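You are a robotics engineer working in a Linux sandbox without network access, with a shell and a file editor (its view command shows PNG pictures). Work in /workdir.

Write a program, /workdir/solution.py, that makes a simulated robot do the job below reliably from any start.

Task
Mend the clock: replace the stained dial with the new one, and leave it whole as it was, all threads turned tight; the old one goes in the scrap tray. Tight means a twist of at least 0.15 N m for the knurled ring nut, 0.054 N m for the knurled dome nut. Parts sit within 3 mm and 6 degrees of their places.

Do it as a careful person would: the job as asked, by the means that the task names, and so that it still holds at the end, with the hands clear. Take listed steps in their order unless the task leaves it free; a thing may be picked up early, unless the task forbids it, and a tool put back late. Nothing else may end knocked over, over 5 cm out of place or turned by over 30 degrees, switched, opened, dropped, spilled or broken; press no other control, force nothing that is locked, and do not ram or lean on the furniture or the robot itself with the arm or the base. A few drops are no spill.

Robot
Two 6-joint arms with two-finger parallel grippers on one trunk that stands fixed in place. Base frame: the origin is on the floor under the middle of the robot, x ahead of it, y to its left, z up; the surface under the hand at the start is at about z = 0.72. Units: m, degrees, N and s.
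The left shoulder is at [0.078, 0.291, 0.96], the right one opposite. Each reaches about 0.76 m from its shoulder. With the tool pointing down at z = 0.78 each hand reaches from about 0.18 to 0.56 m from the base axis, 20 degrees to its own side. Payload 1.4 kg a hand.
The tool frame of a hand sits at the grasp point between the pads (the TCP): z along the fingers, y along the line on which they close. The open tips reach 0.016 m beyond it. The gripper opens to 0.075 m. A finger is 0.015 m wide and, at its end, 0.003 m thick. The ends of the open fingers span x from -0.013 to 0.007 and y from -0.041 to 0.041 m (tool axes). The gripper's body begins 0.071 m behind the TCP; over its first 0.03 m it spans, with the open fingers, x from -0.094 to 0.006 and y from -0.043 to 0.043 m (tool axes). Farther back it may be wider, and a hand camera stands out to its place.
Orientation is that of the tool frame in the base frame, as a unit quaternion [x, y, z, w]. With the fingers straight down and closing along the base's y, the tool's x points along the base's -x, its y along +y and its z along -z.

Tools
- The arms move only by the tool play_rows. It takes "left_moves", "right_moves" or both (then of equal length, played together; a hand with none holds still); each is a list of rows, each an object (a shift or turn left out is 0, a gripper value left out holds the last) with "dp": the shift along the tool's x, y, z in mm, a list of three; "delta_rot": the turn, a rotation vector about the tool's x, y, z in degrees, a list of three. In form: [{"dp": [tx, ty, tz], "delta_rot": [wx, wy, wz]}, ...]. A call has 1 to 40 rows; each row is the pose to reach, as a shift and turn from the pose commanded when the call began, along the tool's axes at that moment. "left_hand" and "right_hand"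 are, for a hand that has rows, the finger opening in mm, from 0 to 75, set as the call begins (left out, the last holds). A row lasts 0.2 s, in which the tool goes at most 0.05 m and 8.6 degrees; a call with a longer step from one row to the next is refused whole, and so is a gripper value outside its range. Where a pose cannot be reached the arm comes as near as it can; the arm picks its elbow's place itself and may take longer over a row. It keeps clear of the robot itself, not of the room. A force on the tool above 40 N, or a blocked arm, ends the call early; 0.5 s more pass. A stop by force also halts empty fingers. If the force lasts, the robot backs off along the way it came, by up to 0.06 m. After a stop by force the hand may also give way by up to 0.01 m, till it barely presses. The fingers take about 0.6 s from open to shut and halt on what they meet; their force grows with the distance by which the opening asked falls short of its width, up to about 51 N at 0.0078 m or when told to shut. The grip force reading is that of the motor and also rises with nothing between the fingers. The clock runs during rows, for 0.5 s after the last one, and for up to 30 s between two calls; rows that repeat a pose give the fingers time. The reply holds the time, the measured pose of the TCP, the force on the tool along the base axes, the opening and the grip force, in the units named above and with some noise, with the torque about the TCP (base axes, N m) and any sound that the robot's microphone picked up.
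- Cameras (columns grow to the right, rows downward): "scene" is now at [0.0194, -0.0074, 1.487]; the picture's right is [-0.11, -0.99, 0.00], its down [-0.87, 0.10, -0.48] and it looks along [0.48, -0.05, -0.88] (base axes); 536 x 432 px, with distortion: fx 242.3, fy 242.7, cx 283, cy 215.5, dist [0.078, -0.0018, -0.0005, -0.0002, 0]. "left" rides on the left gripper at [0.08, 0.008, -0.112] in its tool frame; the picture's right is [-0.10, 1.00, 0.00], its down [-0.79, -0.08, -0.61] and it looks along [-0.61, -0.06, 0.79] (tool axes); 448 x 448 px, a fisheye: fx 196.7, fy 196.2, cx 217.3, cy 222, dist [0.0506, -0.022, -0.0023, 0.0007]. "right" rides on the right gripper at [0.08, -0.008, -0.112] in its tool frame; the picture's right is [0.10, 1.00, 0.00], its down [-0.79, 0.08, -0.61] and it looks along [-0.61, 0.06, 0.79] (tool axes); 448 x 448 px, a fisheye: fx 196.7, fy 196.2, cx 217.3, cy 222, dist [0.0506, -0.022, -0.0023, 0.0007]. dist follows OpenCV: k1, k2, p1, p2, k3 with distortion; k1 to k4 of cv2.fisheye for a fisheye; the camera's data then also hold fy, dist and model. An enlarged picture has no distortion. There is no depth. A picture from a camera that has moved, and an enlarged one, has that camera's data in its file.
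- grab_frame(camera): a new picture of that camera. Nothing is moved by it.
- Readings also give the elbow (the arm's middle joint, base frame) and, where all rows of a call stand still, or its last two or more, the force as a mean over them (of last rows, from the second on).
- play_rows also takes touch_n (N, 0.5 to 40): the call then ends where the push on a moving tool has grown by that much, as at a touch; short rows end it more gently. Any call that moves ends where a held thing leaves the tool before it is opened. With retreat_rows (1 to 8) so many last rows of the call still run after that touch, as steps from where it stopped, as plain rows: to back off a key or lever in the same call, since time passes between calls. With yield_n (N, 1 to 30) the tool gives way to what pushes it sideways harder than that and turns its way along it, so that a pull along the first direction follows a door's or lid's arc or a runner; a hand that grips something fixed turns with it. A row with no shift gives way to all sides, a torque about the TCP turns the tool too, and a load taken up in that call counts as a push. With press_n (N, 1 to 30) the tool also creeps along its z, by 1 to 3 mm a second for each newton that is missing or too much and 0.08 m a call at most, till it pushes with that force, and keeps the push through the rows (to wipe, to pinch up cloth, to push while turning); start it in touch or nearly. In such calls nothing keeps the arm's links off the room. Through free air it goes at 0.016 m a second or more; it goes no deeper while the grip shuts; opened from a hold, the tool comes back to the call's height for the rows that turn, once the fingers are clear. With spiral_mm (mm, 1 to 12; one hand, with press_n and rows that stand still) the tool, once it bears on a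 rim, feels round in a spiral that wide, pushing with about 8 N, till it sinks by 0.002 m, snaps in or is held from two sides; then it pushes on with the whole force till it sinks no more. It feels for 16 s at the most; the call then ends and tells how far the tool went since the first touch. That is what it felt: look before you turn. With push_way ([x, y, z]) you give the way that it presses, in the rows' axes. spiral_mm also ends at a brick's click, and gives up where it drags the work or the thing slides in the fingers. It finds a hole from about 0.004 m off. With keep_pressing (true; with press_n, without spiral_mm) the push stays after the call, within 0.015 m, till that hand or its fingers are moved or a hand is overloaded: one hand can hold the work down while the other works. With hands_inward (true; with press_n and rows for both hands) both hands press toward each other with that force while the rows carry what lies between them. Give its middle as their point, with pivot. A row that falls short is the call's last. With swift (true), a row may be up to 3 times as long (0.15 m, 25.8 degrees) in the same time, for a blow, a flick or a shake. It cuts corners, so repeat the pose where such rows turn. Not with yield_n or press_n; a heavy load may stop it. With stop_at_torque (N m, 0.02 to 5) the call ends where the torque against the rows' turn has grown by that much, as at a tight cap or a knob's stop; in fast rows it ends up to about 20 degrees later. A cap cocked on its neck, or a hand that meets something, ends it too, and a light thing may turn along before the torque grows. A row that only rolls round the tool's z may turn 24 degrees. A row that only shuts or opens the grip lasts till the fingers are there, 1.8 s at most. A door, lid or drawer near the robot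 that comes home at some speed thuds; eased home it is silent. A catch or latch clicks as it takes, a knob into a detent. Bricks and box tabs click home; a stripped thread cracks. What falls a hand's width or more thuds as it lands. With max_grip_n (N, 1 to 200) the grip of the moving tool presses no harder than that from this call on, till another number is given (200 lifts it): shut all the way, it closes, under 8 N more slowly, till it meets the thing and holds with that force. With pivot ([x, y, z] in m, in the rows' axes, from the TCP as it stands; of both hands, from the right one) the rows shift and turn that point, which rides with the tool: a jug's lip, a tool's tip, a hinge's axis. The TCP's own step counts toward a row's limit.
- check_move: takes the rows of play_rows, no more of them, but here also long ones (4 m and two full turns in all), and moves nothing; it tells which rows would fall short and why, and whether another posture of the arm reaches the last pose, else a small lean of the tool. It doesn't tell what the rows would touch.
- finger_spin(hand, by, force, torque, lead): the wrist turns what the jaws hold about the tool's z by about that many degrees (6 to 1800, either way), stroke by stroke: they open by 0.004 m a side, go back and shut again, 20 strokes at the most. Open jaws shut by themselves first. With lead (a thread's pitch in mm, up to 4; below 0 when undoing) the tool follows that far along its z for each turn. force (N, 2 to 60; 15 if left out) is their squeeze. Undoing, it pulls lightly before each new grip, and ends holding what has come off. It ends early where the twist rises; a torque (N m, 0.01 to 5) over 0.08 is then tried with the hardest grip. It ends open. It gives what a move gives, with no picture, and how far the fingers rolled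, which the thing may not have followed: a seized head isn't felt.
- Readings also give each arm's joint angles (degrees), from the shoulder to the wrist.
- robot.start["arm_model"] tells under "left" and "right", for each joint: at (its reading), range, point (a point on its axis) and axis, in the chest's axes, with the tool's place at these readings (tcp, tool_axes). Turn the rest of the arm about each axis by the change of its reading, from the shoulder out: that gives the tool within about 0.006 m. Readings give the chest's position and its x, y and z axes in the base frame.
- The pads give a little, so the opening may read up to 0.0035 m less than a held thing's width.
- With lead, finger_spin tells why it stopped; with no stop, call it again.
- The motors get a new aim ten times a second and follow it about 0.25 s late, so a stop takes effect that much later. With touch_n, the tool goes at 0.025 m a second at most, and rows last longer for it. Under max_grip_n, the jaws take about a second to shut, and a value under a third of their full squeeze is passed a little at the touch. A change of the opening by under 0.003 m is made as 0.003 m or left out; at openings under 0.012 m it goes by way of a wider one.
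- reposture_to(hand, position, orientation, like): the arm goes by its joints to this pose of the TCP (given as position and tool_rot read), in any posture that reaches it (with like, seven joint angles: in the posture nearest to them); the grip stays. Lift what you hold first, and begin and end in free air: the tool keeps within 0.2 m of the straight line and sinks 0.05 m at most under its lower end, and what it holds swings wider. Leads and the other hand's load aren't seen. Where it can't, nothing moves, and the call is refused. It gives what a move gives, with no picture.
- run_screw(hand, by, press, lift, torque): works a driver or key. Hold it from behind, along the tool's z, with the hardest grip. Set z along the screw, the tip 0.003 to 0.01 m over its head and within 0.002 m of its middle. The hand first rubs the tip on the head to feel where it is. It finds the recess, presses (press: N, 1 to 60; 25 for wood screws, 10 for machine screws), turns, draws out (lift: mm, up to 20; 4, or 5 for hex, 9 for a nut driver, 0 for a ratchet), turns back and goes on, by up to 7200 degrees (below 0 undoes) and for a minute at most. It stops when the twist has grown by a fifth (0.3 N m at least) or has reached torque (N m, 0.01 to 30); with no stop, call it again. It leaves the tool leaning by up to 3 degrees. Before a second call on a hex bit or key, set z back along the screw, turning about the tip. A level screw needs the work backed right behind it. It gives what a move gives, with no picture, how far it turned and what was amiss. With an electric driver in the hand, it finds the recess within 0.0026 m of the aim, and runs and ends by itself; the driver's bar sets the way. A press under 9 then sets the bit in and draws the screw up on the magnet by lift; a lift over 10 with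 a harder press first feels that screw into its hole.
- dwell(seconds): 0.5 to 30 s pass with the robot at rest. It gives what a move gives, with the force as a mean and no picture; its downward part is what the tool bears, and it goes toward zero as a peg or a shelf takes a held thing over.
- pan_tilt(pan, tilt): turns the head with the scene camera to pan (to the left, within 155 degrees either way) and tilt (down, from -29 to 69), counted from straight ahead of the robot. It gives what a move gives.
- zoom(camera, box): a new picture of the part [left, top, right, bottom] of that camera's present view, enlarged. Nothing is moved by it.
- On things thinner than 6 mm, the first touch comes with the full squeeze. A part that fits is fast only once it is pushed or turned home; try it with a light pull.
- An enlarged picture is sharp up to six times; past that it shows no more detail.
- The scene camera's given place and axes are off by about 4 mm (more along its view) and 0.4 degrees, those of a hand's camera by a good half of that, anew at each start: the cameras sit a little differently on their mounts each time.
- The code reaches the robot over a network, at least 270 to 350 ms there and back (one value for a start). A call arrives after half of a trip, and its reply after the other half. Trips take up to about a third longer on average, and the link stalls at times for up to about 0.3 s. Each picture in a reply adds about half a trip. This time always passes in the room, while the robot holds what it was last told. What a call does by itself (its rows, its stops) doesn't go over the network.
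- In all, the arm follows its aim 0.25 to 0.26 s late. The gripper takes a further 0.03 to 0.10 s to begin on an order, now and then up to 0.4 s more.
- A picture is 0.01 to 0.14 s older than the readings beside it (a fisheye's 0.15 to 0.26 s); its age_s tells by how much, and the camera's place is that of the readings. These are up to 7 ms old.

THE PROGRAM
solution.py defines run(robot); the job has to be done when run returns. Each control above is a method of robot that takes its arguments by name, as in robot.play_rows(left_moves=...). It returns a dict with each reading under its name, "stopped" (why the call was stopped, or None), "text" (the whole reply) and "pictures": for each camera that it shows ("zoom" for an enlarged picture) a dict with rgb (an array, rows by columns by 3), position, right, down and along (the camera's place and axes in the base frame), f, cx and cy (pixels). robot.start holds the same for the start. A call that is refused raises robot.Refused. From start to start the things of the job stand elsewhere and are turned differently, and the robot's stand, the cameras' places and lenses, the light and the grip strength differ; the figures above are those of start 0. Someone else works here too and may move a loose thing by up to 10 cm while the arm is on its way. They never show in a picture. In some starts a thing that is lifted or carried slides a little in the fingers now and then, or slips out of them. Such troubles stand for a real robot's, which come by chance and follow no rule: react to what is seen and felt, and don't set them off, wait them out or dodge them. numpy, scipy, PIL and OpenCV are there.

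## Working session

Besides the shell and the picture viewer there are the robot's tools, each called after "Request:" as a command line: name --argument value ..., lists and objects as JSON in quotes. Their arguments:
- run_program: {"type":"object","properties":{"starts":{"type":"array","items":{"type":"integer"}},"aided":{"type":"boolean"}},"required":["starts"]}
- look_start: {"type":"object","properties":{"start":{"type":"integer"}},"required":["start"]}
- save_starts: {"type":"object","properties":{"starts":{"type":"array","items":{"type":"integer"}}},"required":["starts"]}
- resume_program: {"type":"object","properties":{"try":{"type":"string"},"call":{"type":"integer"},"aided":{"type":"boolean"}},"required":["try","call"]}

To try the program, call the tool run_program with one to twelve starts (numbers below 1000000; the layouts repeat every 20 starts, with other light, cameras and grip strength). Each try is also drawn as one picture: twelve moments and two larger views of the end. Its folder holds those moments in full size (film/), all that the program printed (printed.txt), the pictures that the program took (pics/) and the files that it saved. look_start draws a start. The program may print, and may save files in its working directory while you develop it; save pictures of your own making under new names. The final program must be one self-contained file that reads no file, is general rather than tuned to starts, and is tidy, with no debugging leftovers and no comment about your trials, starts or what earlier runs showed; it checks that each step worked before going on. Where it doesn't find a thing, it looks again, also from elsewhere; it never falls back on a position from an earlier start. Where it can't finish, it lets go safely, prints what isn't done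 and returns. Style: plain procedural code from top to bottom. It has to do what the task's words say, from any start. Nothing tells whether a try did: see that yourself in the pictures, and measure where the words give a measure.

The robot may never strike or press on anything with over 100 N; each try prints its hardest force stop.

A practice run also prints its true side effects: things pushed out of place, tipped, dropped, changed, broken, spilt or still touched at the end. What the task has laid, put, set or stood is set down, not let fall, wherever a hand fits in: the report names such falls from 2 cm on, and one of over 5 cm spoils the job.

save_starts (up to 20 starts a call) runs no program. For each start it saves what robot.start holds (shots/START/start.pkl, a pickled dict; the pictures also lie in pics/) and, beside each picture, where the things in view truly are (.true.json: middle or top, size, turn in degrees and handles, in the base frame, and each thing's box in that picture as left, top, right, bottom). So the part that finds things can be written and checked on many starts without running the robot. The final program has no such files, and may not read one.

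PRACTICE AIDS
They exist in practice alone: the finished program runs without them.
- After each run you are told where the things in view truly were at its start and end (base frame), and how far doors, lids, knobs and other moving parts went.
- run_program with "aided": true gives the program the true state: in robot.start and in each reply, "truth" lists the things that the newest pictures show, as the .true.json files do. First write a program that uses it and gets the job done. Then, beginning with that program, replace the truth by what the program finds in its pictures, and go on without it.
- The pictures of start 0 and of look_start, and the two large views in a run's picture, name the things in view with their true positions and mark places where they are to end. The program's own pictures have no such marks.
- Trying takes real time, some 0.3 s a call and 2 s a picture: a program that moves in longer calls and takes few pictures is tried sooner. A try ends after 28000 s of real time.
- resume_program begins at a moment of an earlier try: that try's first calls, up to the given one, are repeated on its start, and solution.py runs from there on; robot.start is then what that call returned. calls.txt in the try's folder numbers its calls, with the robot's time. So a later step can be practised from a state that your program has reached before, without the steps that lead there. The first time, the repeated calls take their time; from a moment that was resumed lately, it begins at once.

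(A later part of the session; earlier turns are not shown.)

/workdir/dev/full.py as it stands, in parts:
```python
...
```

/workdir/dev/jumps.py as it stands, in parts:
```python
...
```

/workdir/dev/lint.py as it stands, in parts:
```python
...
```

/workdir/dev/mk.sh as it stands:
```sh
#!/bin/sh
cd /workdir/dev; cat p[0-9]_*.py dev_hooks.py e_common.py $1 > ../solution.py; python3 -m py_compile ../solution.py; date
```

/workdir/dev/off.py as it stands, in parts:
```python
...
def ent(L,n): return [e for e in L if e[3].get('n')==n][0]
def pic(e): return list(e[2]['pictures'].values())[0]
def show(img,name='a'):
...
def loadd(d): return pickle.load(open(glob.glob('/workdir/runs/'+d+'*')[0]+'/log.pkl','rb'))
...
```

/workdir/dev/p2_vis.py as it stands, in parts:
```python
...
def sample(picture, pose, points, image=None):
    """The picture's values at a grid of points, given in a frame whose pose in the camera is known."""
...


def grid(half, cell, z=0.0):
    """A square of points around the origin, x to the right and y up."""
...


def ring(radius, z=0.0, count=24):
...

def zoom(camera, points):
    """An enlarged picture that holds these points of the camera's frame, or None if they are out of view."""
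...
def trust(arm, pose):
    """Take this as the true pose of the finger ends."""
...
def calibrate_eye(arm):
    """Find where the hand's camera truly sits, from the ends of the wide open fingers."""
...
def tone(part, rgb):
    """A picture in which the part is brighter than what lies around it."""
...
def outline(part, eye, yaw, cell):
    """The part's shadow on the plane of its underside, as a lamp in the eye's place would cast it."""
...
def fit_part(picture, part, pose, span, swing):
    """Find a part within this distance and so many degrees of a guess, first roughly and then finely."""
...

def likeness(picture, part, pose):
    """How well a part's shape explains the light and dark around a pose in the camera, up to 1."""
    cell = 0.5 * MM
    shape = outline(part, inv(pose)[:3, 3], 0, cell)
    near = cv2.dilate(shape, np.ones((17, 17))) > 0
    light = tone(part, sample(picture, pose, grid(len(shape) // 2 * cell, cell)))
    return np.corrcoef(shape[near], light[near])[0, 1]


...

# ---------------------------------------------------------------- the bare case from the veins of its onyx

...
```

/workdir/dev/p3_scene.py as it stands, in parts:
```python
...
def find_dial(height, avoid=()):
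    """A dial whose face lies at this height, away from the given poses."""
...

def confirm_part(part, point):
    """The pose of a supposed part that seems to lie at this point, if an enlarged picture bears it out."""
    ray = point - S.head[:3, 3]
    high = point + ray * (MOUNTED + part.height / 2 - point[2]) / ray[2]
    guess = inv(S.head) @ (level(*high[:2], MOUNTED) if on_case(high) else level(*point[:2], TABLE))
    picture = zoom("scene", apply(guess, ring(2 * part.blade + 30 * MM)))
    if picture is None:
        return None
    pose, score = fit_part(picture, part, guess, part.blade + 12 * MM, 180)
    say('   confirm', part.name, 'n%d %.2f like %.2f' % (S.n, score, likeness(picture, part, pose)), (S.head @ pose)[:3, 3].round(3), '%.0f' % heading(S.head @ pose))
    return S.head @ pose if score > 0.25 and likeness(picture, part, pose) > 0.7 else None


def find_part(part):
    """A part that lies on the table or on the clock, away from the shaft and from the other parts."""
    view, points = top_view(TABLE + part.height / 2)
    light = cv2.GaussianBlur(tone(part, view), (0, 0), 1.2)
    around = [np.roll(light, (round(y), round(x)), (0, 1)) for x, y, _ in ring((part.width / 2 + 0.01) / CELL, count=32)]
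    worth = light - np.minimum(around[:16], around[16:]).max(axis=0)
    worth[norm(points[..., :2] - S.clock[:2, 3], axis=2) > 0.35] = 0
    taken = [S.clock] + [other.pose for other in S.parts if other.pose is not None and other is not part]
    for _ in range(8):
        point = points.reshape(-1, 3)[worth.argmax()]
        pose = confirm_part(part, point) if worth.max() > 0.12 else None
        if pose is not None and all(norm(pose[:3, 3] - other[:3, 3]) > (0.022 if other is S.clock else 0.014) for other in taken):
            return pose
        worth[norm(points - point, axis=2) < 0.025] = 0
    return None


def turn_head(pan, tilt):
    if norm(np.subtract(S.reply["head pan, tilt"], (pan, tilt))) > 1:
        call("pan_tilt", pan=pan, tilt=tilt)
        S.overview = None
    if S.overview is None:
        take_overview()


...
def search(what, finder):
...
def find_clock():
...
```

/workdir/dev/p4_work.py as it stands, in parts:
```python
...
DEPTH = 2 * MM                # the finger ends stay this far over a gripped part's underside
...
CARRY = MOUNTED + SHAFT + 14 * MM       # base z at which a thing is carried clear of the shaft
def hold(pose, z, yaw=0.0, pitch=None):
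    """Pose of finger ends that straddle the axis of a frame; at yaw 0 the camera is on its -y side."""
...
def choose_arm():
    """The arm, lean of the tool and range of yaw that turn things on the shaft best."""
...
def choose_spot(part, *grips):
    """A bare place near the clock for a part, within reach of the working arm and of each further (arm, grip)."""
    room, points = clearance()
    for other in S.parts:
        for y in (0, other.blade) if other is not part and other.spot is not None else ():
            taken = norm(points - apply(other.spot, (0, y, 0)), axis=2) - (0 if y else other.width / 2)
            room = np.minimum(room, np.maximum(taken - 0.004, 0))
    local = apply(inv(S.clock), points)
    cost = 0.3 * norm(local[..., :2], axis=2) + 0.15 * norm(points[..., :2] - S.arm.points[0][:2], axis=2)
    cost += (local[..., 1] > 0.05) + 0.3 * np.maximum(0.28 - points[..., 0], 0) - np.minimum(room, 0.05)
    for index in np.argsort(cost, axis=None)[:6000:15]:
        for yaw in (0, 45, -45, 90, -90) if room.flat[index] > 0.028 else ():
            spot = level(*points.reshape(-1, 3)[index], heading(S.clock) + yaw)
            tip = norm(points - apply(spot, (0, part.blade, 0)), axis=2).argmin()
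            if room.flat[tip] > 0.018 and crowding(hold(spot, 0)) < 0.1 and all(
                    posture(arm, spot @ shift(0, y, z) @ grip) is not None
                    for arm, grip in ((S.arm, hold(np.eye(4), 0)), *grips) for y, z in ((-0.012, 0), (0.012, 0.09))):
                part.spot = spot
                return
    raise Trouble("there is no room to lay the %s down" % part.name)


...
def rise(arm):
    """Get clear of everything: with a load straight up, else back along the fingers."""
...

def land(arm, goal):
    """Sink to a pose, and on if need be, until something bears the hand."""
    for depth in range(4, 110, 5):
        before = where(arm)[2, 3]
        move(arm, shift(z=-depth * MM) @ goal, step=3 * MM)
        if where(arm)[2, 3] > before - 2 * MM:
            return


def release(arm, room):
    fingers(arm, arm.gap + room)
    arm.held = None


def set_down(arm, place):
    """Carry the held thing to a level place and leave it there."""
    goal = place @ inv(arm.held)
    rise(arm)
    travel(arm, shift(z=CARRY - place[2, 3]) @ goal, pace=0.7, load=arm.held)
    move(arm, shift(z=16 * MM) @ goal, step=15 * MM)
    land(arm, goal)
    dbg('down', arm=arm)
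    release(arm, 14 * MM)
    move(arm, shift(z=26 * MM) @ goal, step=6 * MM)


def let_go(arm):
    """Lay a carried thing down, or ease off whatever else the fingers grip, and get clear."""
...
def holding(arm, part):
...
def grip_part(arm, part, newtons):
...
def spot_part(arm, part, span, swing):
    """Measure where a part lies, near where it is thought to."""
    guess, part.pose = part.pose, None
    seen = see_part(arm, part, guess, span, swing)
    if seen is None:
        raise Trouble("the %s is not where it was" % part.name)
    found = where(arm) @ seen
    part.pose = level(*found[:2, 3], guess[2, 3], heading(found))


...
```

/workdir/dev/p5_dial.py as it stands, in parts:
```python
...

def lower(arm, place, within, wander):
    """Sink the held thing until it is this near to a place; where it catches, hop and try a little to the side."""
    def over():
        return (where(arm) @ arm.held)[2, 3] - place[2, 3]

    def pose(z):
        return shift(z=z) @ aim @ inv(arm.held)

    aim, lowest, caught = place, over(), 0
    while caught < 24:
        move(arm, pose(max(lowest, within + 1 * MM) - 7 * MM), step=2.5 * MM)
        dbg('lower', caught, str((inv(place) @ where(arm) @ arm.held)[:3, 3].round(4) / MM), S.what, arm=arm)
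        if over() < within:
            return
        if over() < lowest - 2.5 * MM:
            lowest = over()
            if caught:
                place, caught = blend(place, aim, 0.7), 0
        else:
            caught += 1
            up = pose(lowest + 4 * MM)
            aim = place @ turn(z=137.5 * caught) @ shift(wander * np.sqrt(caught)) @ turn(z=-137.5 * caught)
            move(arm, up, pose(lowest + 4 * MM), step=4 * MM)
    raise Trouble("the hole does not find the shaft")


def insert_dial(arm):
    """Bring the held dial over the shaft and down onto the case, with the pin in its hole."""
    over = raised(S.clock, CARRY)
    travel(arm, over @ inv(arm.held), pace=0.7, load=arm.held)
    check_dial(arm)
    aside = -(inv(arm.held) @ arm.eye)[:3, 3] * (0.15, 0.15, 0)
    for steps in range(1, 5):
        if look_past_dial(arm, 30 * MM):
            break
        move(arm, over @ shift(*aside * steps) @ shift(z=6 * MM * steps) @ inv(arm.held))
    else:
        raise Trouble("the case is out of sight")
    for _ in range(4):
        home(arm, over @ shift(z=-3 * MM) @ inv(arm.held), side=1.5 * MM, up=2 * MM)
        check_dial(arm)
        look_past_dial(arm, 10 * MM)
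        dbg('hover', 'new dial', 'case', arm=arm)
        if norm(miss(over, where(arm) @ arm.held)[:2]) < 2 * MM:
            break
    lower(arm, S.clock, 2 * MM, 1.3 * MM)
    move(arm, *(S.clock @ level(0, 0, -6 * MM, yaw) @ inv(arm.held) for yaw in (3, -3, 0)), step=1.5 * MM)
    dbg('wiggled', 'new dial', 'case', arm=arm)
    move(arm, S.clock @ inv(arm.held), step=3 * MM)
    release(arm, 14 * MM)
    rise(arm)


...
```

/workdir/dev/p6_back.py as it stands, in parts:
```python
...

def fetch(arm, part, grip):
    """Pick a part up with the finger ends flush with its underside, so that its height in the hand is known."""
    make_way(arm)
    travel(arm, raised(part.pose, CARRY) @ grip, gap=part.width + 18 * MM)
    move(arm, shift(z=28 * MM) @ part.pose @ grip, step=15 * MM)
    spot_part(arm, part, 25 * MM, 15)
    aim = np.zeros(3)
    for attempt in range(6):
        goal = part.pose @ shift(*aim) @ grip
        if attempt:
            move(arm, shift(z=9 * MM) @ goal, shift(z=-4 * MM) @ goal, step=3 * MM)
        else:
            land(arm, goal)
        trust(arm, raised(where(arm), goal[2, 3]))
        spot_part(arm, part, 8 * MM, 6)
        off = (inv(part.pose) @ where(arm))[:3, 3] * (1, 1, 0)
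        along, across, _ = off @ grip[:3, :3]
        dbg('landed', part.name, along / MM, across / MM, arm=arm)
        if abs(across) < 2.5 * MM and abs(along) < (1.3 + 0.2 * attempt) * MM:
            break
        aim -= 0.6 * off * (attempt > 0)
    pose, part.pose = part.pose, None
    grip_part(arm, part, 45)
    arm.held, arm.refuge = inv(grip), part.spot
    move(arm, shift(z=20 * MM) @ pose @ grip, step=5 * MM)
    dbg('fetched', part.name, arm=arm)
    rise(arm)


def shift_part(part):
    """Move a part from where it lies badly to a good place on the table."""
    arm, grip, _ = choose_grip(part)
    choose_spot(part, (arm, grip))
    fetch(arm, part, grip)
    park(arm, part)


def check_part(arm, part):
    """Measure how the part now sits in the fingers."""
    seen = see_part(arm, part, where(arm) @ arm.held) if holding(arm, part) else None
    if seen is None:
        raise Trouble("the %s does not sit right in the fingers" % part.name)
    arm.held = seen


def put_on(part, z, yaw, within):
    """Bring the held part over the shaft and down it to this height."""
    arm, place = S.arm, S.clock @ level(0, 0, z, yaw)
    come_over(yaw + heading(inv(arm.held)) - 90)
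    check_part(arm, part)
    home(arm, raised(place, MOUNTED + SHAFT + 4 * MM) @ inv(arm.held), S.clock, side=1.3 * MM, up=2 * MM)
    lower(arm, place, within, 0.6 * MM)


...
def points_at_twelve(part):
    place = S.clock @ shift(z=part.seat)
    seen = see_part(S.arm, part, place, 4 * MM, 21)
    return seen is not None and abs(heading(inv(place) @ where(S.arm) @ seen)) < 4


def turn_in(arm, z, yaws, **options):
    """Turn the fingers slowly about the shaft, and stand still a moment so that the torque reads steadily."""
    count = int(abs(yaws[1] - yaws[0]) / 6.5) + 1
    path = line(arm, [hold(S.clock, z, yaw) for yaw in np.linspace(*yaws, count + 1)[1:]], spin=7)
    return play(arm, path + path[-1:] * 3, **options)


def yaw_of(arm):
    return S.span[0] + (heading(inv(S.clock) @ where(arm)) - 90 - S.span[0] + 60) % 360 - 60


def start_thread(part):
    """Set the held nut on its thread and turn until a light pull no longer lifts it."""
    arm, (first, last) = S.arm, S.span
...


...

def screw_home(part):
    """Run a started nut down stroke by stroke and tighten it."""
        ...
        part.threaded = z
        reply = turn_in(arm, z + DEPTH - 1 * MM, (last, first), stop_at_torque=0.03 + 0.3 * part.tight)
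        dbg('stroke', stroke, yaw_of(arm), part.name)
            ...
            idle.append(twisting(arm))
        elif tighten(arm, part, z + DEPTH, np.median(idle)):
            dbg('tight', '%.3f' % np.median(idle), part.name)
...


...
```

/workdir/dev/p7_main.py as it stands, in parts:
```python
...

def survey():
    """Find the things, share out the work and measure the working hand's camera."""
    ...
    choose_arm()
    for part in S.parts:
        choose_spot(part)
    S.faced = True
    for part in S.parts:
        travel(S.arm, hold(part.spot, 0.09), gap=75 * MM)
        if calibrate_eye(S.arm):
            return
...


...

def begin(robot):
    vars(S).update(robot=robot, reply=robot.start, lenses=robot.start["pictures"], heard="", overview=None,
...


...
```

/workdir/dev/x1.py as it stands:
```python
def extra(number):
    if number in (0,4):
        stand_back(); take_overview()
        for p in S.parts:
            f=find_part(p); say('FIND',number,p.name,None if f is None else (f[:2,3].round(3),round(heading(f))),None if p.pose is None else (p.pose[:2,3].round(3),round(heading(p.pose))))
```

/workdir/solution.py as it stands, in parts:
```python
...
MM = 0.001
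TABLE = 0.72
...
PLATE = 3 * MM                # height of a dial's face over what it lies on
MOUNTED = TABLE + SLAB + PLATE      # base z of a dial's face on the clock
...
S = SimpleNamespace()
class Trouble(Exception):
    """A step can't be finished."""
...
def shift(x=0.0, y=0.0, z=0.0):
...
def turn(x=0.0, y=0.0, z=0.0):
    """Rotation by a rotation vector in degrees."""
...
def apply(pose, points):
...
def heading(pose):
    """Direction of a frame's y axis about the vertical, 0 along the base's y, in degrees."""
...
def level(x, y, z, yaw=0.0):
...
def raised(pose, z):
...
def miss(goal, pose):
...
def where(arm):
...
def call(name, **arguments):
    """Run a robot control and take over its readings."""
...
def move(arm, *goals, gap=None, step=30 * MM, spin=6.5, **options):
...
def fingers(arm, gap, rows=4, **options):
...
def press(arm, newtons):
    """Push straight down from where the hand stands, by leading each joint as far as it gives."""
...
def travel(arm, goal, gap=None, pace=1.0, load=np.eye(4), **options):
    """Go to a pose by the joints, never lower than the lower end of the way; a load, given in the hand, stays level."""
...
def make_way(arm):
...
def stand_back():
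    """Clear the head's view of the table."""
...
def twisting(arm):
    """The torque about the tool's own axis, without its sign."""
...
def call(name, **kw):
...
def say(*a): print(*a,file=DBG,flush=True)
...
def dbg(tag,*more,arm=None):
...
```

```bash
cd /workdir/dev; mkdir -p old/v026; cp p[0-9]_*.py old/v026/; python3 - <<'E'
import re
def sub(f,a,b,cnt=1):
    s=open(f).read(); assert a in s,(f,a); open(f,'w').write(s.replace(a,b,cnt))
def between(f,a,b,new):
    s=open(f).read(); i=s.index(a); j=s.index(b,i) if b else len(s); open(f,'w').write(s[:i]+new+s[j:])

# ---- lower by rubbing
between('p5_dial.py','def lower(','def insert_dial','''def lower(arm, place, within, wiggle=0.0):
    """Sink the held thing until it is this near to a place; where it catches, rub it to and fro across the shaft."""
    def offset():
        return apply(inv(place) @ where(arm), arm.held[:3, 3])

    def pose(depth, aside=(0, 0), yaw=0.0):
        return place @ level(*aside, max(lowest, 0) - depth, yaw) @ inv(arm.held)

    lowest, rubs = offset()[2], 0
    while rubs < (3 if offset()[2] < within else 10 if offset()[2] < within + 2 * MM else 24):
        before = offset()
        if not rubs:
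            move(arm, pose(7 * MM), step=2.5 * MM)
            way, reach = np.degrees(np.arctan2(-offset()[1], -offset()[0])), 4 * MM
        else:
            aside, yaw = apply(turn(z=way), (reach, 0, 0))[:2], wiggle * (-1) ** rubs
            move(arm, pose(4 * MM), pose(4 * MM, aside, yaw), pose(6 * MM, aside, yaw), step=2 * MM)
            way, reach = way + 206, np.clip(reach + (7 * MM - norm((offset() - before)[:2])) / 3, 3 * MM, 12 * MM)
        dbg('lower', rubs, '%.0f' % (reach / MM), str(offset().round(4) / MM), S.what, arm=arm)
        lowest, rubs = (offset()[2], 0) if offset()[2] < lowest - 2.5 * MM else (lowest, rubs + 1)
    move(arm, pose(5 * MM), step=2 * MM)
    dbg('lowered', str(offset().round(4) / MM), S.what, arm=arm)
    if offset()[2] > within + 2 * MM or norm(offset()[:2]) > 6 * MM:
        raise Trouble("the hole does not find the shaft")


''')
between('p5_dial.py','    lower(arm, S.clock, 2 * MM','    release(arm, 14','''    lower(arm, S.clock, 2 * MM, 3)
    press(arm, 1)
''')
sub('p6_back.py','lower(arm, place, within, 0.6 * MM)','lower(arm, place, within)')

# ---- landing softly
between('p4_work.py','def land(','def release','''def land(arm, goal):
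    """Sink to a pose, and on if need be, until something bears the hand; then ease off to a light touch."""
    for depth in range(3, 110, 4):
        before = where(arm)[2, 3]
        move(arm, shift(z=-depth * MM) @ goal, step=3 * MM)
        if where(arm)[2, 3] > before - 1.6 * MM or S.reply[arm.name + "_force"][2] > 8:
            break
    dbg('land', depth, arm=arm)
    press(arm, 2)


''')

# ---- seeing parts
between('p2_vis.py','def likeness(','# ---------------------------------------------------------------- the bare','''def likeness(picture, part, pose, span):
    """For each mm around a pose in the camera: how well the part's shape explains the picture, and at which yaw."""
    yaws, maps = range(0, 360, 6) if part.blade else [0], []
    shapes = [outline(part, inv(pose)[:3, 3], yaw, MM) for yaw in yaws]
    light = tone(part, sample(picture, pose, grid(span + len(shapes[0]) // 2 * MM, MM)))
    for shape in shapes:
        near = cv2.dilate(np.float32(shape > 0), cv2.getStructuringElement(cv2.MORPH_ELLIPSE, (9, 9)))
        shape = (shape - shape.sum() / near.sum()) * near
        a, aa, ab = (cv2.matchTemplate(image, pattern, cv2.TM_CCORR)
                     for image, pattern in ((light, near), (light ** 2, near), (light, shape / norm(shape))))
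        maps.append(ab / np.sqrt(np.maximum(aa - a * a / near.sum(), 0) + 0.01 * near.sum()))
    return np.max(maps, axis=0), np.take(yaws, np.argmax(maps, axis=0))


def see_part(arm, part, pose, span, swing, least):
    """Pose of a part in the frame of the finger ends, as the hand's camera sees it near the expected pose, or None."""
    guess = inv(where(arm) @ arm.eye) @ pose
    around = [ring(part.width / 2 + span + 4 * MM, z) + (0, y, 0) for z, y in ((0, 0), (part.height, 0), (0, part.blade))]
    picture = zoom(arm.name, apply(guess, np.vstack(around)))
    if picture is None:
        return None
    found, score = fit_part(picture, part, guess, span, swing)
    say('   see', part.name, 'n%d %.2f' % (S.n, score), (inv(guess) @ found)[:2, 3] / MM, '%.1f' % heading(inv(guess) @ found), 'like 0')
    return arm.eye @ found if score > least else None


''')
between('p3_scene.py','def confirm_part(','def turn_head','''def find_part(part):
    """A part that lies on the clock or on the table around it, away from the shaft and from the other parts."""
    tiles = [(S.clock, 60 * MM)]
    tiles += [(raised(S.clock @ shift(x, y), TABLE), 105 * MM) for x in (-0.2, 0, 0.2) for y in (-0.145, 0.055)]
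    best = (0.68, None)
    for tile, span in tiles:
        picture = zoom("scene", apply(inv(S.head) @ tile, ring(span + part.blade + 20 * MM)))
        if picture is None:
            continue
        scores, yaws = likeness(picture, part, inv(S.head) @ tile, span)
        points = apply(tile, grid(span, MM))
        for other in S.parts:
            if other is not part and other.pose is not None:
                scores[norm(points - other.pose[:3, 3], axis=2) < 25 * MM] -= 0.15
        sight = S.head[:3, 3] + (points - S.head[:3, 3]) * (MOUNTED - S.head[2, 3]) / (tile[2, 3] - S.head[2, 3])
        scores[np.abs(apply(inv(S.clock), sight)[..., :2]).max(axis=2) < (17 if tile is S.clock else 62) * MM] = 0
        at = np.unravel_index(scores.argmax(), scores.shape)
        say('   tile', part.name, 'n%d %.2f' % (S.n, scores[at]), points[at].round(3))
        if scores[at] > best[0]:
            best = (scores[at], level(*points[at], heading(tile) + yaws[at]))
    return best[1]


''')
sub('p4_work.py','see_part(arm, part, guess, span, swing)','see_part(arm, part, guess, span, swing, 0.4)')
sub('p6_back.py','see_part(S.arm, part, place, 4 * MM, 21)','see_part(S.arm, part, place, 6 * MM, 21, 0.3)')

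# ---- fetching
between('p6_back.py','def fetch(','def shift_part','''def fetch(arm, part, grip):
    """Pick a part up with the finger ends flush with its underside, so that its height in the hand is known."""
    make_way(arm)
    travel(arm, raised(part.pose, CARRY) @ grip, gap=75 * MM)
    spot_part(arm, part, 40 * MM, 15)
    move(arm, raised(part.pose, CARRY) @ grip, gap=part.width + 18 * MM)
    move(arm, shift(z=22 * MM) @ part.pose @ grip, step=15 * MM)
    spot_part(arm, part, 15 * MM, 9)
    goal = part.pose @ grip
    for attempt in range(5):
        if attempt:
            move(arm, shift(z=9 * MM) @ goal, shift(z=-4 * MM) @ goal, step=3 * MM)
        else:
            land(arm, goal)
        trust(arm, raised(where(arm), goal[2, 3]))
        spot_part(arm, part, 9 * MM, 6)
        error = miss(part.pose @ grip, where(arm))[:3] * (1, 1, 0)
        along, across, _ = error @ goal[:3, :3]
        dbg('landed', part.name, along / MM, across / MM, arm=arm)
        if abs(across) < 3 * MM and abs(along) < (1.6 + 0.4 * attempt) * MM:
            break
        goal = shift(*0.6 * error) @ goal
    pose, part.pose = part.pose, None
    grip_part(arm, part, 45)
    arm.held, arm.refuge = shift(along) @ inv(grip), part.spot
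    move(arm, shift(z=20 * MM) @ pose @ grip, step=5 * MM)
    dbg('fetched', part.name, arm=arm)
    rise(arm)


''')
between('p6_back.py','def check_part(','def put_on','''def check_part(arm, part):
    """Measure how the part now sits in the fingers; a nut that hardly shows counts as sitting as it did."""
    seen = see_part(arm, part, where(arm) @ arm.held, 6 * MM, 15, 0.3)
    if not holding(arm, part) or seen is None and part.blade:
        raise Trouble("the %s does not sit right in the fingers" % part.name)
    arm.held = arm.held if seen is None else seen


''')

# ---- threads
between('p6_back.py','def turn_in(','def yaw_of','''def turn_in(arm, grip, z, yaws, **options):
    """Turn a nut slowly about the shaft; grip is the pose of the finger ends on it."""
    count = int(abs(yaws[1] - yaws[0]) / 6.5) + 1
    goals = [S.clock @ level(0, 0, z, yaw) @ grip for yaw in np.linspace(*yaws, count + 1)[1:]]
    return move(arm, *goals, spin=7, **options)


''')
between('p6_back.py','def start_thread(','def screw_home','''def threaded(arm):
    """Whether a light pull fails to lift the nut in the fingers."""
    start = where(arm)
    for lift in (8, 11, 14):
        move(arm, shift(z=lift * MM) @ start, step=3 * MM)
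        dbg('tug', start[2, 3] / MM - 753, S.what)
        if where(arm)[2, 3] > start[2, 3] + 2.8 * MM:
            return False
        if S.reply[arm.name + "_force"][2] < -4:
            break
    move(arm, start, step=4 * MM)
    return True


def start_thread(part):
    """Set the held nut on its thread and turn until it has caught."""
    arm, (first, last) = S.arm, S.span
    z = part.seat + 6 * part.lead
    for _ in range(6):
        put_on(part, z, last, 0.8 * MM)
        turn_in(arm, inv(arm.held), z - 3 * MM, (last, first))
        dbg('started', part.name)
        if threaded(arm) and holding(arm, part):
            part.threaded, arm.held = z, None
            return
        rise(arm)
    raise Trouble("the %s does not catch its thread" % part.name)


def tighten(arm, part, z, idle):
    """Turn on in small steps with the hardest grip until the twist has been well over what is asked."""
    fingers(arm, 0, 3, max_grip_n=200)
    firm = 0.0
    for yaw in np.arange(yaw_of(arm), S.span[0] + 3, -3)[:16]:
        turn_in(arm, hold(np.eye(4), DEPTH), z, (yaw, yaw - 3))
        dbg('tighten', yaw, yaw_of(arm), part.name)
        call("dwell", seconds=0.5)
        firm += max(0, (twisting(arm) - idle) / part.tight - 1)
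        say('   twist %.2f firm %.2f' % (twisting(arm), firm))
        if firm > 1.2 and holding(arm, part):
            return True
    return False


''')
sub('p6_back.py','turn_in(arm, z + DEPTH - 1 * MM, (last, first), stop','turn_in(arm, hold(np.eye(4), DEPTH), z - 1 * MM, (last, first), stop')
sub('p6_back.py','elif tighten(arm, part, z + DEPTH, np.median(idle)):','elif tighten(arm, part, z, max(0.07, np.median(idle))):')

# ---- a moved clock
between('p7_main.py','def survey(','def begin','''def share_work():
    """Choose the working hand and places for the parts, and measure that hand's camera over the bare table."""
    choose_arm()
    S.reckoning = None
    spots = [choose_spot(part) for part in S.parts if part.pose is None]
    for spot in spots:
        travel(S.arm, hold(spot, 0.09), gap=75 * MM)
        if calibrate_eye(S.arm):
            return
    raise Trouble("the hand's camera does not make out its fingers")


def survey():
    stand_back()
    find_clock()
    S.dial = search("new dial", lambda: find_dial(TABLE + PLATE, [S.clock]))
    S.tray = search("scrap tray", find_tray)
    share_work()
    S.faced = True


def regain_clock():
    """Measure the clock's place anew, and share the work out again if it has been moved."""
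    before = S.clock
    stand_back()
    find_clock()
    if norm(S.clock[:2, 3] - before[:2, 3]) > 20 * MM:
        share_work()


def persist(step, *things):
    """Run a step; after a mishap free the hands, look at the clock anew and take the step up again."""
    for attempt in range(7):
        try:
            if attempt and S.faced:
                regain_clock()
            return step(*things)
        except Trouble as trouble:
            print("Mishap: %s." % trouble)
            say('MISHAP', S.n, trouble)
            for arm in sorted(S.arms.values(), key=gripping, reverse=True):
                with suppress(Trouble):
                    let_go(arm)
    raise Trouble("too many mishaps")


''')
sub('p4_work.py','''                part.spot = spot
                return
''','''                part.spot = spot
                return spot
''')
E
cat > low.py <<'E'
import sys,glob,re
for d in sorted(glob.glob('/workdir/runs/%s_*'%sys.argv[1])):
    out=[];cur=[]
    for l in open(d+'/dbg.txt'):
        if l.startswith('##'): step=l.split()[3][:4] if 'put' in l else 'dial'
        if l.startswith('lower '):
            m=re.search(r'lag6 \S+ (\d+) (\d+) \[([^\]]*)\]',l); cur.append((int(m[1]),float(m[3].split()[2])))
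        elif l.startswith('lowered') or cur and 'MISHAP' in l:
            st=['%d@%.0f'%c for c,n in zip(cur,cur[1:]+[(0,0)]) if c[0] and not n[0]]
            out.append('%s:%s'%(step,','.join(st))); cur=[]
        if 'MISHAP' in l: out.append('!'+l.split()[1])
    print(d.split('_')[-1],' '.join(out))
E
cat full.py x1.py > tmp.py; ./mk.sh tmp.py; python3 lint.py ../solution.py
```

```text
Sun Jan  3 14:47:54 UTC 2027
undefined {'CK'}
unused {'truth', 'st', 'run', 'snap'}
```

```bash
cd /workdir/dev; python3 - <<'E'
s=open('p7_main.py').read()
a='''    spots = [choose_spot(part) for part in S.parts if part.pose is None]
    for spot in spots:
        travel(S.arm, hold(spot, 0.09), gap=75 * MM)
'''
b='''    for part in S.parts:
        if part.pose is None:
            choose_spot(part)
    for part in S.parts:
        travel(S.arm, hold(part.spot, 0.09), gap=75 * MM)
'''
assert a in s; open('p7_main.py','w').write(s.replace(a,b))
s=open('p4_work.py').read(); open('p4_work.py','w').write(s.replace("                return spot\n","                return\n"))
E
cat full.py x1.py > tmp.py; ./mk.sh tmp.py
```

```text
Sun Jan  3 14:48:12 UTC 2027
```

Request:
run_program --starts '[1,4,6,7,8,9]' --aided true

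```text
start 1: the program ran to its end; ended at 1330 s after 603 calls; force stops 0; side effects: none; picture: runs/029_start1/film.png
truly, at the start (base frame, m): new dial middle [0.557, 0.153, 0.727], turned 165.0 degrees; knurled ring nut middle [0.42, -0.04, 0.757], turned -90.0 degrees; knurled dome nut middle [0.42, -0.04, 0.784], turned -90.0 degrees; stained dial middle [0.42, -0.04, 0.757], turned -90.0 degrees; scrap tray top [0.49, -0.3, 0.724], turned -90.0 degrees; onyx clock case middle [0.414, -0.04, 0.752], turned -90.0 degrees; scrap tray middle [0.49, -0.3, 0.734], turned -90.0 degrees; rose attar vial middle [0.41, 0.445, 0.75], turned -78.0 degrees
truly, at the end (base frame, m): new dial middle [0.42, -0.04, 0.757], turned -89.0 degrees; knurled ring nut middle [0.42, -0.04, 0.757], turned -61.0 degrees; hour hand middle [0.431, -0.04, 0.765], turned -88.0 degrees; minute hand middle [0.439, -0.04, 0.774], turned -89.0 degrees; knurled dome nut middle [0.42, -0.04, 0.784], turned -51.0 degrees; stained dial middle [0.504, -0.307, 0.731], turned -180.0 degrees; scrap tray top [0.49, -0.3, 0.724], turned -90.0 degrees; rose attar vial middle [0.41, 0.445, 0.75], turned -78.0 degrees; khus attar vial middle [0.36, 0.525, 0.75], turned -55.0 degrees; round gem middle [0.42, -0.51, 0.726], turned -90.0 degrees; drop gem middle [0.348, -0.579, 0.726], turned 60.0 degrees; small round gem middle [0.42, -0.58, 0.726], turned -90.0 degrees; jasmine attar vial middle [0.49, 0.525, 0.75], turned -110.0 degrees; scrap tray middle [0.49, -0.3, 0.734], turned -90.0 degrees; square gem middle [0.49, -0.58, 0.726], turned -110.0 degrees; attar gift stand middle [0.44, 0.705, 0.732], turned -90.0 degrees
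right 0 (-72, 144)
ALL DONE

start 4: the program ran to its end; ended at 1287 s after 559 calls; force stops 0; side effects: none; picture: runs/029_start4/film.png
truly, at the start (base frame, m): new dial middle [0.275, 0.202, 0.727], turned 134.0 degrees; knurled ring nut middle [0.32, -0.09, 0.757], turned -90.0 degrees; hour hand middle [0.332, -0.09, 0.765], turned -90.0 degrees; minute hand middle [0.339, -0.09, 0.774], turned -90.0 degrees; knurled dome nut middle [0.32, -0.09, 0.784], turned -90.0 degrees; stained dial middle [0.32, -0.09, 0.757], turned -90.0 degrees; scrap tray top [0.39, -0.35, 0.724], turned -90.0 degrees; onyx clock case middle [0.314, -0.09, 0.752], turned -90.0 degrees; scrap tray middle [0.39, -0.35, 0.734], turned -90.0 degrees; leaflet middle [0.667, -0.14, 0.853], turned -80.0 degrees; round gem middle [0.32, -0.56, 0.726], turned -90.0 degrees; rose attar vial middle [0.31, 0.395, 0.75], turned -78.0 degrees; small round gem middle [0.32, -0.63, 0.726], turned -90.0 degrees; square gem middle [0.39, -0.63, 0.726], turned -110.0 degrees; drop gem middle [0.248, -0.629, 0.726], turned 60.0 degrees
truly, at the end (base frame, m): new dial middle [0.318, -0.093, 0.757], turned -91.0 degrees; knurled ring nut middle [0.318, -0.092, 0.757], turned -16.0 degrees; hour hand middle [0.329, -0.092, 0.765], turned -90.0 degrees; minute hand middle [0.337, -0.093, 0.774], turned -90.0 degrees; knurled dome nut middle [0.318, -0.092, 0.784], turned 15.0 degrees; stained dial middle [0.399, -0.343, 0.731], turned 179.0 degrees; scrap tray top [0.392, -0.35, 0.724], turned -91.0 degrees; rose attar vial middle [0.31, 0.395, 0.75], turned -78.0 degrees; khus attar vial middle [0.26, 0.475, 0.75], turned -55.0 degrees; scrap tray middle [0.392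, -0.35, 0.734], turned -91.0 degrees; jasmine attar vial middle [0.39, 0.475, 0.75], turned -110.0 degrees; round gem middle [0.32, -0.56, 0.726], turned -90.0 degrees; drop gem middle [0.248, -0.629, 0.726], turned 60.0 degrees; small round gem middle [0.32, -0.63, 0.726], turned -90.0 degrees; square gem middle [0.39, -0.63, 0.726], turned -110.0 degrees; attar gift stand middle [0.34, 0.655, 0.732], turned -90.0 degrees
right 0 (-72, 150)
Mishap: the hour hand is not where it was.
ALL DONE

start 6: the program ran to its end; ended at 1269 s after 543 calls; force stops 0; side effects: none; picture: runs/029_start6/film.png
truly, at the start (base frame, m): new dial middle [0.351, 0.104, 0.727], turned -52.0 degrees; knurled ring nut middle [0.37, -0.14, 0.757], turned -90.0 degrees; hour hand middle [0.382, -0.14, 0.765], turned -90.0 degrees; minute hand middle [0.389, -0.14, 0.774], turned -90.0 degrees; knurled dome nut middle [0.37, -0.14, 0.784], turned -90.0 degrees; stained dial middle [0.37, -0.14, 0.757], turned -90.0 degrees; scrap tray top [0.44, -0.4, 0.724], turned -90.0 degrees; onyx clock case middle [0.364, -0.14, 0.752], turned -90.0 degrees; scrap tray middle [0.44, -0.4, 0.734], turned -90.0 degrees; rose attar vial middle [0.36, 0.345, 0.75], turned -78.0 degrees
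truly, at the end (base frame, m): new dial middle [0.37, -0.14, 0.757], turned -89.0 degrees; knurled ring nut middle [0.37, -0.14, 0.757], turned -4.0 degrees; hour hand middle [0.381, -0.14, 0.765], turned -87.0 degrees; minute hand middle [0.389, -0.14, 0.774], turned -88.0 degrees; knurled dome nut middle [0.37, -0.14, 0.784], turned 9.0 degrees; stained dial middle [0.453, -0.397, 0.731], turned 179.0 degrees; scrap tray top [0.44, -0.4, 0.724], turned -90.0 degrees; khus attar vial middle [0.31, 0.425, 0.75], turned -55.0 degrees; rose attar vial middle [0.36, 0.345, 0.75], turned -78.0 degrees; jasmine attar vial middle [0.44, 0.425, 0.75], turned -110.0 degrees; scrap tray middle [0.44, -0.4, 0.734], turned -90.0 degrees; round gem middle [0.37, -0.61, 0.726], turned -90.0 degrees; attar gift stand middle [0.39, 0.605, 0.732], turned -90.0 degrees; onyx clock case middle [0.364, -0.14, 0.752], turned -90.0 degrees; drop gem middle [0.298, -0.679, 0.726], turned 60.0 degrees; small round gem middle [0.37, -0.68, 0.726], turned -90.0 degrees
right 0 (-84, 138)
ALL DONE

start 7: the program ran to its end; ended at 1244 s after 587 calls; force stops 0; side effects: none; picture: runs/029_start7/film.png
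truly, at the start (base frame, m): new dial middle [0.445, 0.212, 0.727], turned -76.0 degrees; knurled ring nut middle [0.42, -0.04, 0.757], turned -90.0 degrees; hour hand middle [0.432, -0.04, 0.765], turned -90.0 degrees; minute hand middle [0.439, -0.04, 0.774], turned -90.0 degrees; knurled dome nut middle [0.42, -0.04, 0.784], turned -90.0 degrees; stained dial middle [0.42, -0.04, 0.757], turned -90.0 degrees; scrap tray top [0.49, -0.3, 0.724], turned -90.0 degrees; onyx clock case middle [0.414, -0.04, 0.752], turned -90.0 degrees; scrap tray middle [0.49, -0.3, 0.734], turned -90.0 degrees; round gem middle [0.42, -0.51, 0.726], turned -90.0 degrees; rose attar vial middle [0.41, 0.445, 0.75], turned -78.0 degrees
truly, at the end (base frame, m): new dial middle [0.42, -0.041, 0.757], turned -90.0 degrees; knurled ring nut middle [0.419, -0.041, 0.757], turned -70.0 degrees; hour hand middle [0.431, -0.041, 0.765], turned -89.0 degrees; minute hand middle [0.438, -0.04, 0.774], turned -89.0 degrees; knurled dome nut middle [0.419, -0.041, 0.784], turned -50.0 degrees; stained dial middle [0.501, -0.298, 0.731], turned -180.0 degrees; scrap tray top [0.49, -0.3, 0.724], turned -90.0 degrees; rose attar vial middle [0.41, 0.445, 0.75], turned -78.0 degrees; khus attar vial middle [0.36, 0.525, 0.75], turned -55.0 degrees; round gem middle [0.42, -0.51, 0.726], turned -90.0 degrees; drop gem middle [0.348, -0.579, 0.726], turned 60.0 degrees; small round gem middle [0.42, -0.58, 0.726], turned -90.0 degrees; scrap tray middle [0.49, -0.3, 0.734], turned -90.0 degrees; jasmine attar vial middle [0.49, 0.525, 0.75], turned -110.0 degrees; square gem middle [0.49, -0.58, 0.726], turned -110.0 degrees; attar gift stand middle [0.44, 0.705, 0.732], turned -90.0 degrees
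right 0 (-72, 144)
ALL DONE

start 8: the program ran to its end; ended at 1356 s after 633 calls; force stops 0; side effects: none; picture: runs/029_start8/film.png
truly, at the start (base frame, m): new dial middle [0.533, 0.198, 0.727], turned 11.0 degrees; knurled ring nut middle [0.42, -0.04, 0.757], turned -90.0 degrees; hour hand middle [0.432, -0.04, 0.765], turned -90.0 degrees; minute hand middle [0.439, -0.04, 0.774], turned -90.0 degrees; knurled dome nut middle [0.42, -0.04, 0.784], turned -90.0 degrees; stained dial middle [0.42, -0.04, 0.757], turned -90.0 degrees; scrap tray top [0.49, -0.3, 0.724], turned -90.0 degrees; scrap tray middle [0.49, -0.3, 0.734], turned -90.0 degrees; onyx clock case middle [0.414, -0.04, 0.752], turned -90.0 degrees; round gem middle [0.42, -0.51, 0.726], turned -90.0 degrees; drop gem middle [0.348, -0.579, 0.726], turned 60.0 degrees; small round gem middle [0.42, -0.58, 0.726], turned -90.0 degrees; square gem middle [0.49, -0.58, 0.726], turned -110.0 degrees
truly, at the end (base frame, m): new dial middle [0.42, -0.041, 0.757], turned -89.0 degrees; knurled ring nut middle [0.42, -0.041, 0.757], turned 1.0 degrees; hour hand middle [0.431, -0.04, 0.765], turned -87.0 degrees; minute hand middle [0.439, -0.04, 0.774], turned -88.0 degrees; knurled dome nut middle [0.42, -0.041, 0.784], turned -51.0 degrees; stained dial middle [0.494, -0.287, 0.731], turned -180.0 degrees; scrap tray top [0.49, -0.3, 0.724], turned -90.0 degrees; rose attar vial middle [0.41, 0.445, 0.75], turned -78.0 degrees; khus attar vial middle [0.36, 0.525, 0.75], turned -55.0 degrees; round gem middle [0.42, -0.51, 0.726], turned -90.0 degrees; drop gem middle [0.348, -0.579, 0.726], turned 60.0 degrees; scrap tray middle [0.49, -0.3, 0.734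], turned -90.0 degrees; small round gem middle [0.42, -0.58, 0.726], turned -90.0 degrees; jasmine attar vial middle [0.49, 0.525, 0.75], turned -110.0 degrees; square gem middle [0.49, -0.58, 0.726], turned -110.0 degrees; attar gift stand middle [0.44, 0.705, 0.732], turned -90.0 degrees
right 0 (-72, 144)
ALL DONE

start 9: the program ran to its end; ended at 1446 s after 658 calls; force stops 0; side effects: none; picture: runs/029_start9/film.png
truly, at the start (base frame, m): new dial middle [0.434, 0.178, 0.727], turned -106.0 degrees; knurled ring nut middle [0.42, -0.04, 0.757], turned -90.0 degrees; hour hand middle [0.432, -0.04, 0.765], turned -90.0 degrees; minute hand middle [0.439, -0.04, 0.774], turned -90.0 degrees; knurled dome nut middle [0.42, -0.04, 0.784], turned -90.0 degrees; stained dial middle [0.42, -0.04, 0.757], turned -90.0 degrees; scrap tray top [0.49, -0.3, 0.724], turned -90.0 degrees; onyx clock case middle [0.414, -0.04, 0.752], turned -90.0 degrees; scrap tray middle [0.49, -0.3, 0.734], turned -90.0 degrees; round gem middle [0.42, -0.51, 0.726], turned -90.0 degrees; drop gem middle [0.348, -0.579, 0.726], turned 60.0 degrees; small round gem middle [0.42, -0.58, 0.726], turned -90.0 degrees
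truly, at the end (base frame, m): new dial middle [0.42, -0.041, 0.757], turned -90.0 degrees; knurled ring nut middle [0.419, -0.041, 0.757], turned -45.0 degrees; hour hand middle [0.431, -0.041, 0.765], turned -90.0 degrees; minute hand middle [0.438, -0.041, 0.774], turned -89.0 degrees; knurled dome nut middle [0.419, -0.041, 0.784], turned -51.0 degrees; stained dial middle [0.506, -0.294, 0.731], turned -89.0 degrees; scrap tray top [0.49, -0.3, 0.724], turned -90.0 degrees; rose attar vial middle [0.41, 0.445, 0.75], turned -78.0 degrees; khus attar vial middle [0.36, 0.525, 0.75], turned -55.0 degrees; round gem middle [0.42, -0.51, 0.726], turned -90.0 degrees; drop gem middle [0.348, -0.579, 0.726], turned 60.0 degrees; small round gem middle [0.42, -0.58, 0.726], turned -90.0 degrees; scrap tray middle [0.49, -0.3, 0.734], turned -90.0 degrees; jasmine attar vial middle [0.49, 0.525, 0.75], turned -110.0 degrees; square gem middle [0.49, -0.58, 0.726], turned -110.0 degrees; attar gift stand middle [0.44, 0.705, 0.732], turned -90.0 degrees
right 0 (-72, 144)
Mishap: the hour hand is not where it was.
ALL DONE
```

```bash
cd /workdir; python3 dev/low.py 029; python3 dev/jumps.py 029 | cut -c1-200 | head; for s in 1 4 6 7 8 9; do echo "== $s"; grep -E "^(FIND|MISHAP)" runs/029_start$s/dbg.txt | grep -v "None None" | sed 's/array//g' | cut -c1-110; grep -E "^landed" runs/029_start$s/dbg.txt | awk '{printf "%s:%s,%s ", substr($0,index($0," n")+2,3), $(NF-1), $NF} END{print ""}' | cut -c1-330;  grep -E "^   twist|^tight " runs/029_start$s/dbg.txt | awk '/twist/{printf "%s ", $2} /^tight/{printf "| "} END{print ""}'; done
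```

```text
start1 dial:1@7,2@2 ring:2@0 hour:1@2,2@2 minu:1@7,2@0 dome:2@-1
start4 dial:2@-1 ring:2@1 !387 hour:3@4,2@2 minu:1@7,2@1 dome:1@-0,2@-0
start6 dial:3@8,4@1 ring:2@-1,2@-1 hour:9@3,2@1 minu:2@1 dome:2@-0
start7 dial:1@10,9@3 ring:2@-0 hour:2@2,2@1 minu:1@2,2@1 dome:2@-0
start8 dial:3@5,2@-1 ring:2@-0 hour:3@2,2@1 minu:1@3,2@0 dome:2@0
start9 dial:1@14,3@9,12@3 ring:2@-0 !444 hour:4@3,2@2 minu:2@2,2@2 dome:2@0
029_start4 386 (385) hour hand [ 0.253 -0.261  0.724] [ 0.282 -0.311  0.724] yaw 2.0 -2.0 tilt 0 ['put_back', 'fetch', 'move']
029_start9 443 (442) hour hand [ 0.293 -0.027  0.724] [0.299 0.05  0.724] yaw -44.0 -40.0 tilt 0 ['put_back', 'fetch', 'move']
== 1
FIND 4 dome nut (([ 0.29, -0.09]), -90) (([ 0.29, -0.09]), -45)
FIND 4 minute hand (([ 0.31, -0.15]), -90) (([ 0.3 , -0.16]), -88)
FIND 4 hour hand (([ 0.29, -0.03]), -48) (([ 0.29, -0.03]), -44)
FIND 4 ring nut (([ 0.4 , -0.17]), -90) (([ 0.4 , -0.17]), -90)
342:0.9,1.4 437:-6.3,0.5 439:1.2,-0.5 476:-4.1,2.0 478:2.0,-0.9 512:-3.3,-0.6 514:1.4,-0.6 
0.19 0.21 0.25 0.29 0.23 0.36 | 0.02 0.06 0.04 0.11 0.05 0.10 0.15 0.28 | 
== 4
FIND 4 dome nut (([ 0.28, -0.22]), -90) (([ 0.28, -0.22]), 0)
FIND 4 minute hand (([ 0.34, -0.21]), -90) (([ 0.34, -0.21]), -89)
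FIND 4 hour hand (([ 0.25, -0.27]), 0) (([ 0.26, -0.27]), 1)
FIND 4 ring nut (([0.28, 0.03]), -90) (([0.28, 0.04]), 0)
MISHAP 387 the hour hand is not where it was
310:-0.8,-1.7 410:0.8,0.8 451:-2.6,1.2 453:3.2,-0.4 455:-6.5,1.9 457:1.0,0.1 491:-1.8,-1.1 493:0.0,2.0 
0.08 0.12 0.19 0.24 0.31 0.35 | 0.06 0.16 0.08 0.06 0.14 0.25 | 
== 6
FIND 4 dome nut (([ 0.28, -0.28]), -90) (([ 0.28, -0.28]), 0)
FIND 4 minute hand (([ 0.35, -0.27]), -90) (([ 0.35, -0.27]), -89)
FIND 4 hour hand None (([ 0.24, -0.2 ]), 2)
FIND 4 ring nut None (([ 0.24, -0.11]), 0)
309:-1.0,0.8 392:-3.1,-2.3 394:-0.3,2.6 440:1.1,1.9 472:-1.9,-1.1 474:-0.8,1.4 
0.08 0.15 0.21 0.20 0.11 0.16 0.22 0.29 0.35 | 0.04 0.03 0.06 0.01 0.05 0.05 0.12 0.19 | 
== 7
FIND 4 dome nut (([ 0.29, -0.1 ]), -90) (([ 0.29, -0.1 ]), -45)
FIND 4 minute hand (([ 0.31, -0.16]), -90) (([ 0.3 , -0.16]), -89)
FIND 4 hour hand None (([ 0.29, -0.04]), -44)
FIND 4 ring nut (([ 0.4 , -0.17]), -90) (([ 0.4 , -0.17]), -90)
318:0.3,1.5 410:-5.8,1.2 412:0.3,0.1 449:-2.3,2.3 451:2.4,-0.9 453:-2.0,1.2 487:-2.1,-0.3 489:2.5,-0.2 491:-3.1,-0.4 493:2.4,-0.2 
0.15 0.22 0.26 0.28 0.38 | 0.02 0.05 0.05 0.10 0.08 0.16 0.19 | 
== 8
FIND 4 dome nut (([ 0.28, -0.09]), -90) (([ 0.28, -0.09]), 0)
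FIND 4 minute hand (([ 0.29, -0.15]), -132) (([ 0.29, -0.15]), -135)
FIND 4 hour hand (([ 0.28, -0.03]), 0) (([ 0.28, -0.03]), 1)
FIND 4 ring nut (([ 0.38, -0.16]), -90) (([ 0.38, -0.17]), -90)
332:0.6,0.3 457:0.5,-3.1 459:2.6,1.9 461:-3.2,-1.2 463:1.3,2.9 503:2.6,3.1 505:2.4,-1.1 507:-0.2,1.9 541:0.3,-1.5 
0.04 0.05 0.05 0.07 0.05 0.03 0.03 0.01 0.07 0.04 0.04 0.03 0.03 0.08 0.03 0.07 0.14 0.23 0.25 0.38 | 0.01 0.05 0.05 0.03 0.10 0.10 0.15 0.22 | 
== 9
FIND 4 dome nut (([ 0.29, -0.1 ]), -90) (([ 0.29, -0.09]), -45)
FIND 4 minute hand (([ 0.3 , -0.16]), -90) (([ 0.3 , -0.15]), -89)
FIND 4 hour hand None (([ 0.29, -0.03]), -44)
FIND 4 ring nut (([ 0.4 , -0.17]), -90) (([ 0.4 , -0.17]), -90)
MISHAP 444 the hour hand is not where it was
348:0.3,2.1 467:-1.8,-1.0 469:2.3,-1.8 471:-5.1,-0.8 473:3.0,-1.3 475:-1.1,-0.0 523:-0.4,2.9 557:-0.0,0.6 
0.01 0.04 0.11 0.14 0.22 0.29 0.31 0.35 | 0.00 0.01 0.02 0.02 0.09 0.09 0.08 0.16 0.25 | 
```

```bash
cd /workdir; cat > dev/tiles.py <<'E'
import sys,glob,re
for d in sorted(glob.glob('/workdir/runs/%s_*'%sys.argv[1])):
    cur=[];out=[]
    for l in open(d+'/dbg.txt'):
        m=re.match(r'\s+tile (\w+) \w+ n(\d+) (\S+)',l)
        if m: cur.append((float(m[3]),m[2])); name=m[1]
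        elif cur:
            cur.sort(reverse=True); out.append('%s %.2f(%s) %.2f'%(name[:3],*cur[0],cur[1][0])); cur=[]
    print(d.split('_')[-1],'|'.join(out))
E
python3 dev/tiles.py 029
```

```text
start1 dom 0.65(13) 0.53|min 0.63(24) 0.60|hou 0.58(27) 0.55|rin 0.55(34) 0.48|dom 0.82(244) 0.54|min 0.77(253) 0.63|hou 0.72(258) 0.55|rin 0.89(268) 0.55
start4 dom 0.57(18) 0.53|min 0.62(23) 0.58|hou 0.53(30) 0.51|rin 0.50(33) 0.43|dom 0.87(215) 0.86|min 0.84(223) 0.61|hou 0.75(229) 0.53|rin 0.86(233) 0.86|hou 0.80(401) 0.53
start6 dom 0.51(15) 0.48|min 0.63(23) 0.60|hou 0.55(30) 0.51|rin 0.50(33) 0.45|dom 0.89(215) 0.52|min 0.85(223) 0.63|hou 0.56(228) 0.56|rin 0.51(231) 0.45
start7 dom 0.64(12) 0.52|min 0.61(23) 0.58|hou 0.56(26) 0.54|rin 0.54(33) 0.48|dom 0.74(207) 0.52|min 0.74(216) 0.61|hou 0.66(221) 0.53|rin 0.88(231) 0.53
start8 dom 0.58(19) 0.54|min 0.64(24) 0.60|hou 0.58(27) 0.55|rin 0.55(34) 0.46|dom 0.79(235) 0.58|min 0.72(244) 0.63|hou 0.73(249) 0.55|rin 0.86(259) 0.60
start9 dom 0.67(12) 0.52|min 0.60(23) 0.57|hou 0.57(26) 0.53|rin 0.53(33) 0.47|dom 0.76(240) 0.53|min 0.76(249) 0.60|hou 0.67(254) 0.53|rin 0.89(264) 0.52|hou 0.77(455) 0.52
```

```bash
cd /workdir; cat > dev/t1.py <<'E'
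from off import *
ims=[]
for s,n in ((7,221),(9,254),(9,240),(6,228),(6,229),(9,12)):
    L=loadd('029_start%d'%s); im=pic(ent(L,n))['rgb']; print(im.shape); ims.append(cv2.resize(im,(500,int(500*im.shape[0]/im.shape[1]))))
h=max(i.shape[0] for i in ims); ims=[np.pad(i,((0,h-i.shape[0]),(0,0),(0,0))) for i in ims]
show(np.vstack([np.hstack(ims[:3]),np.hstack(ims[3:])]))
E
cd dev; python3 t1.py; grep "tile" ../runs/029_start9/dbg.txt | sed -n '1,7p'
```

```text
(434, 536, 3)
(434, 536, 3)
(434, 536, 3)
(434, 536, 3)
(434, 536, 3)
(434, 536, 3)
   tile dome nut n12 0.67 [ 0.44 -0.04  0.75]
   tile dome nut n13 0.43 [0.38 0.14 0.72]
   tile dome nut n14 0.52 [0.48 0.12 0.72]
   tile dome nut n15 0.50 [0.36 0.03 0.72]
   tile dome nut n16 0.27 [0.5  0.02 0.72]
   tile dome nut n17 0.29 [ 0.21 -0.17  0.72]
   tile dome nut n18 0.50 [ 0.59 -0.23  0.72]
```

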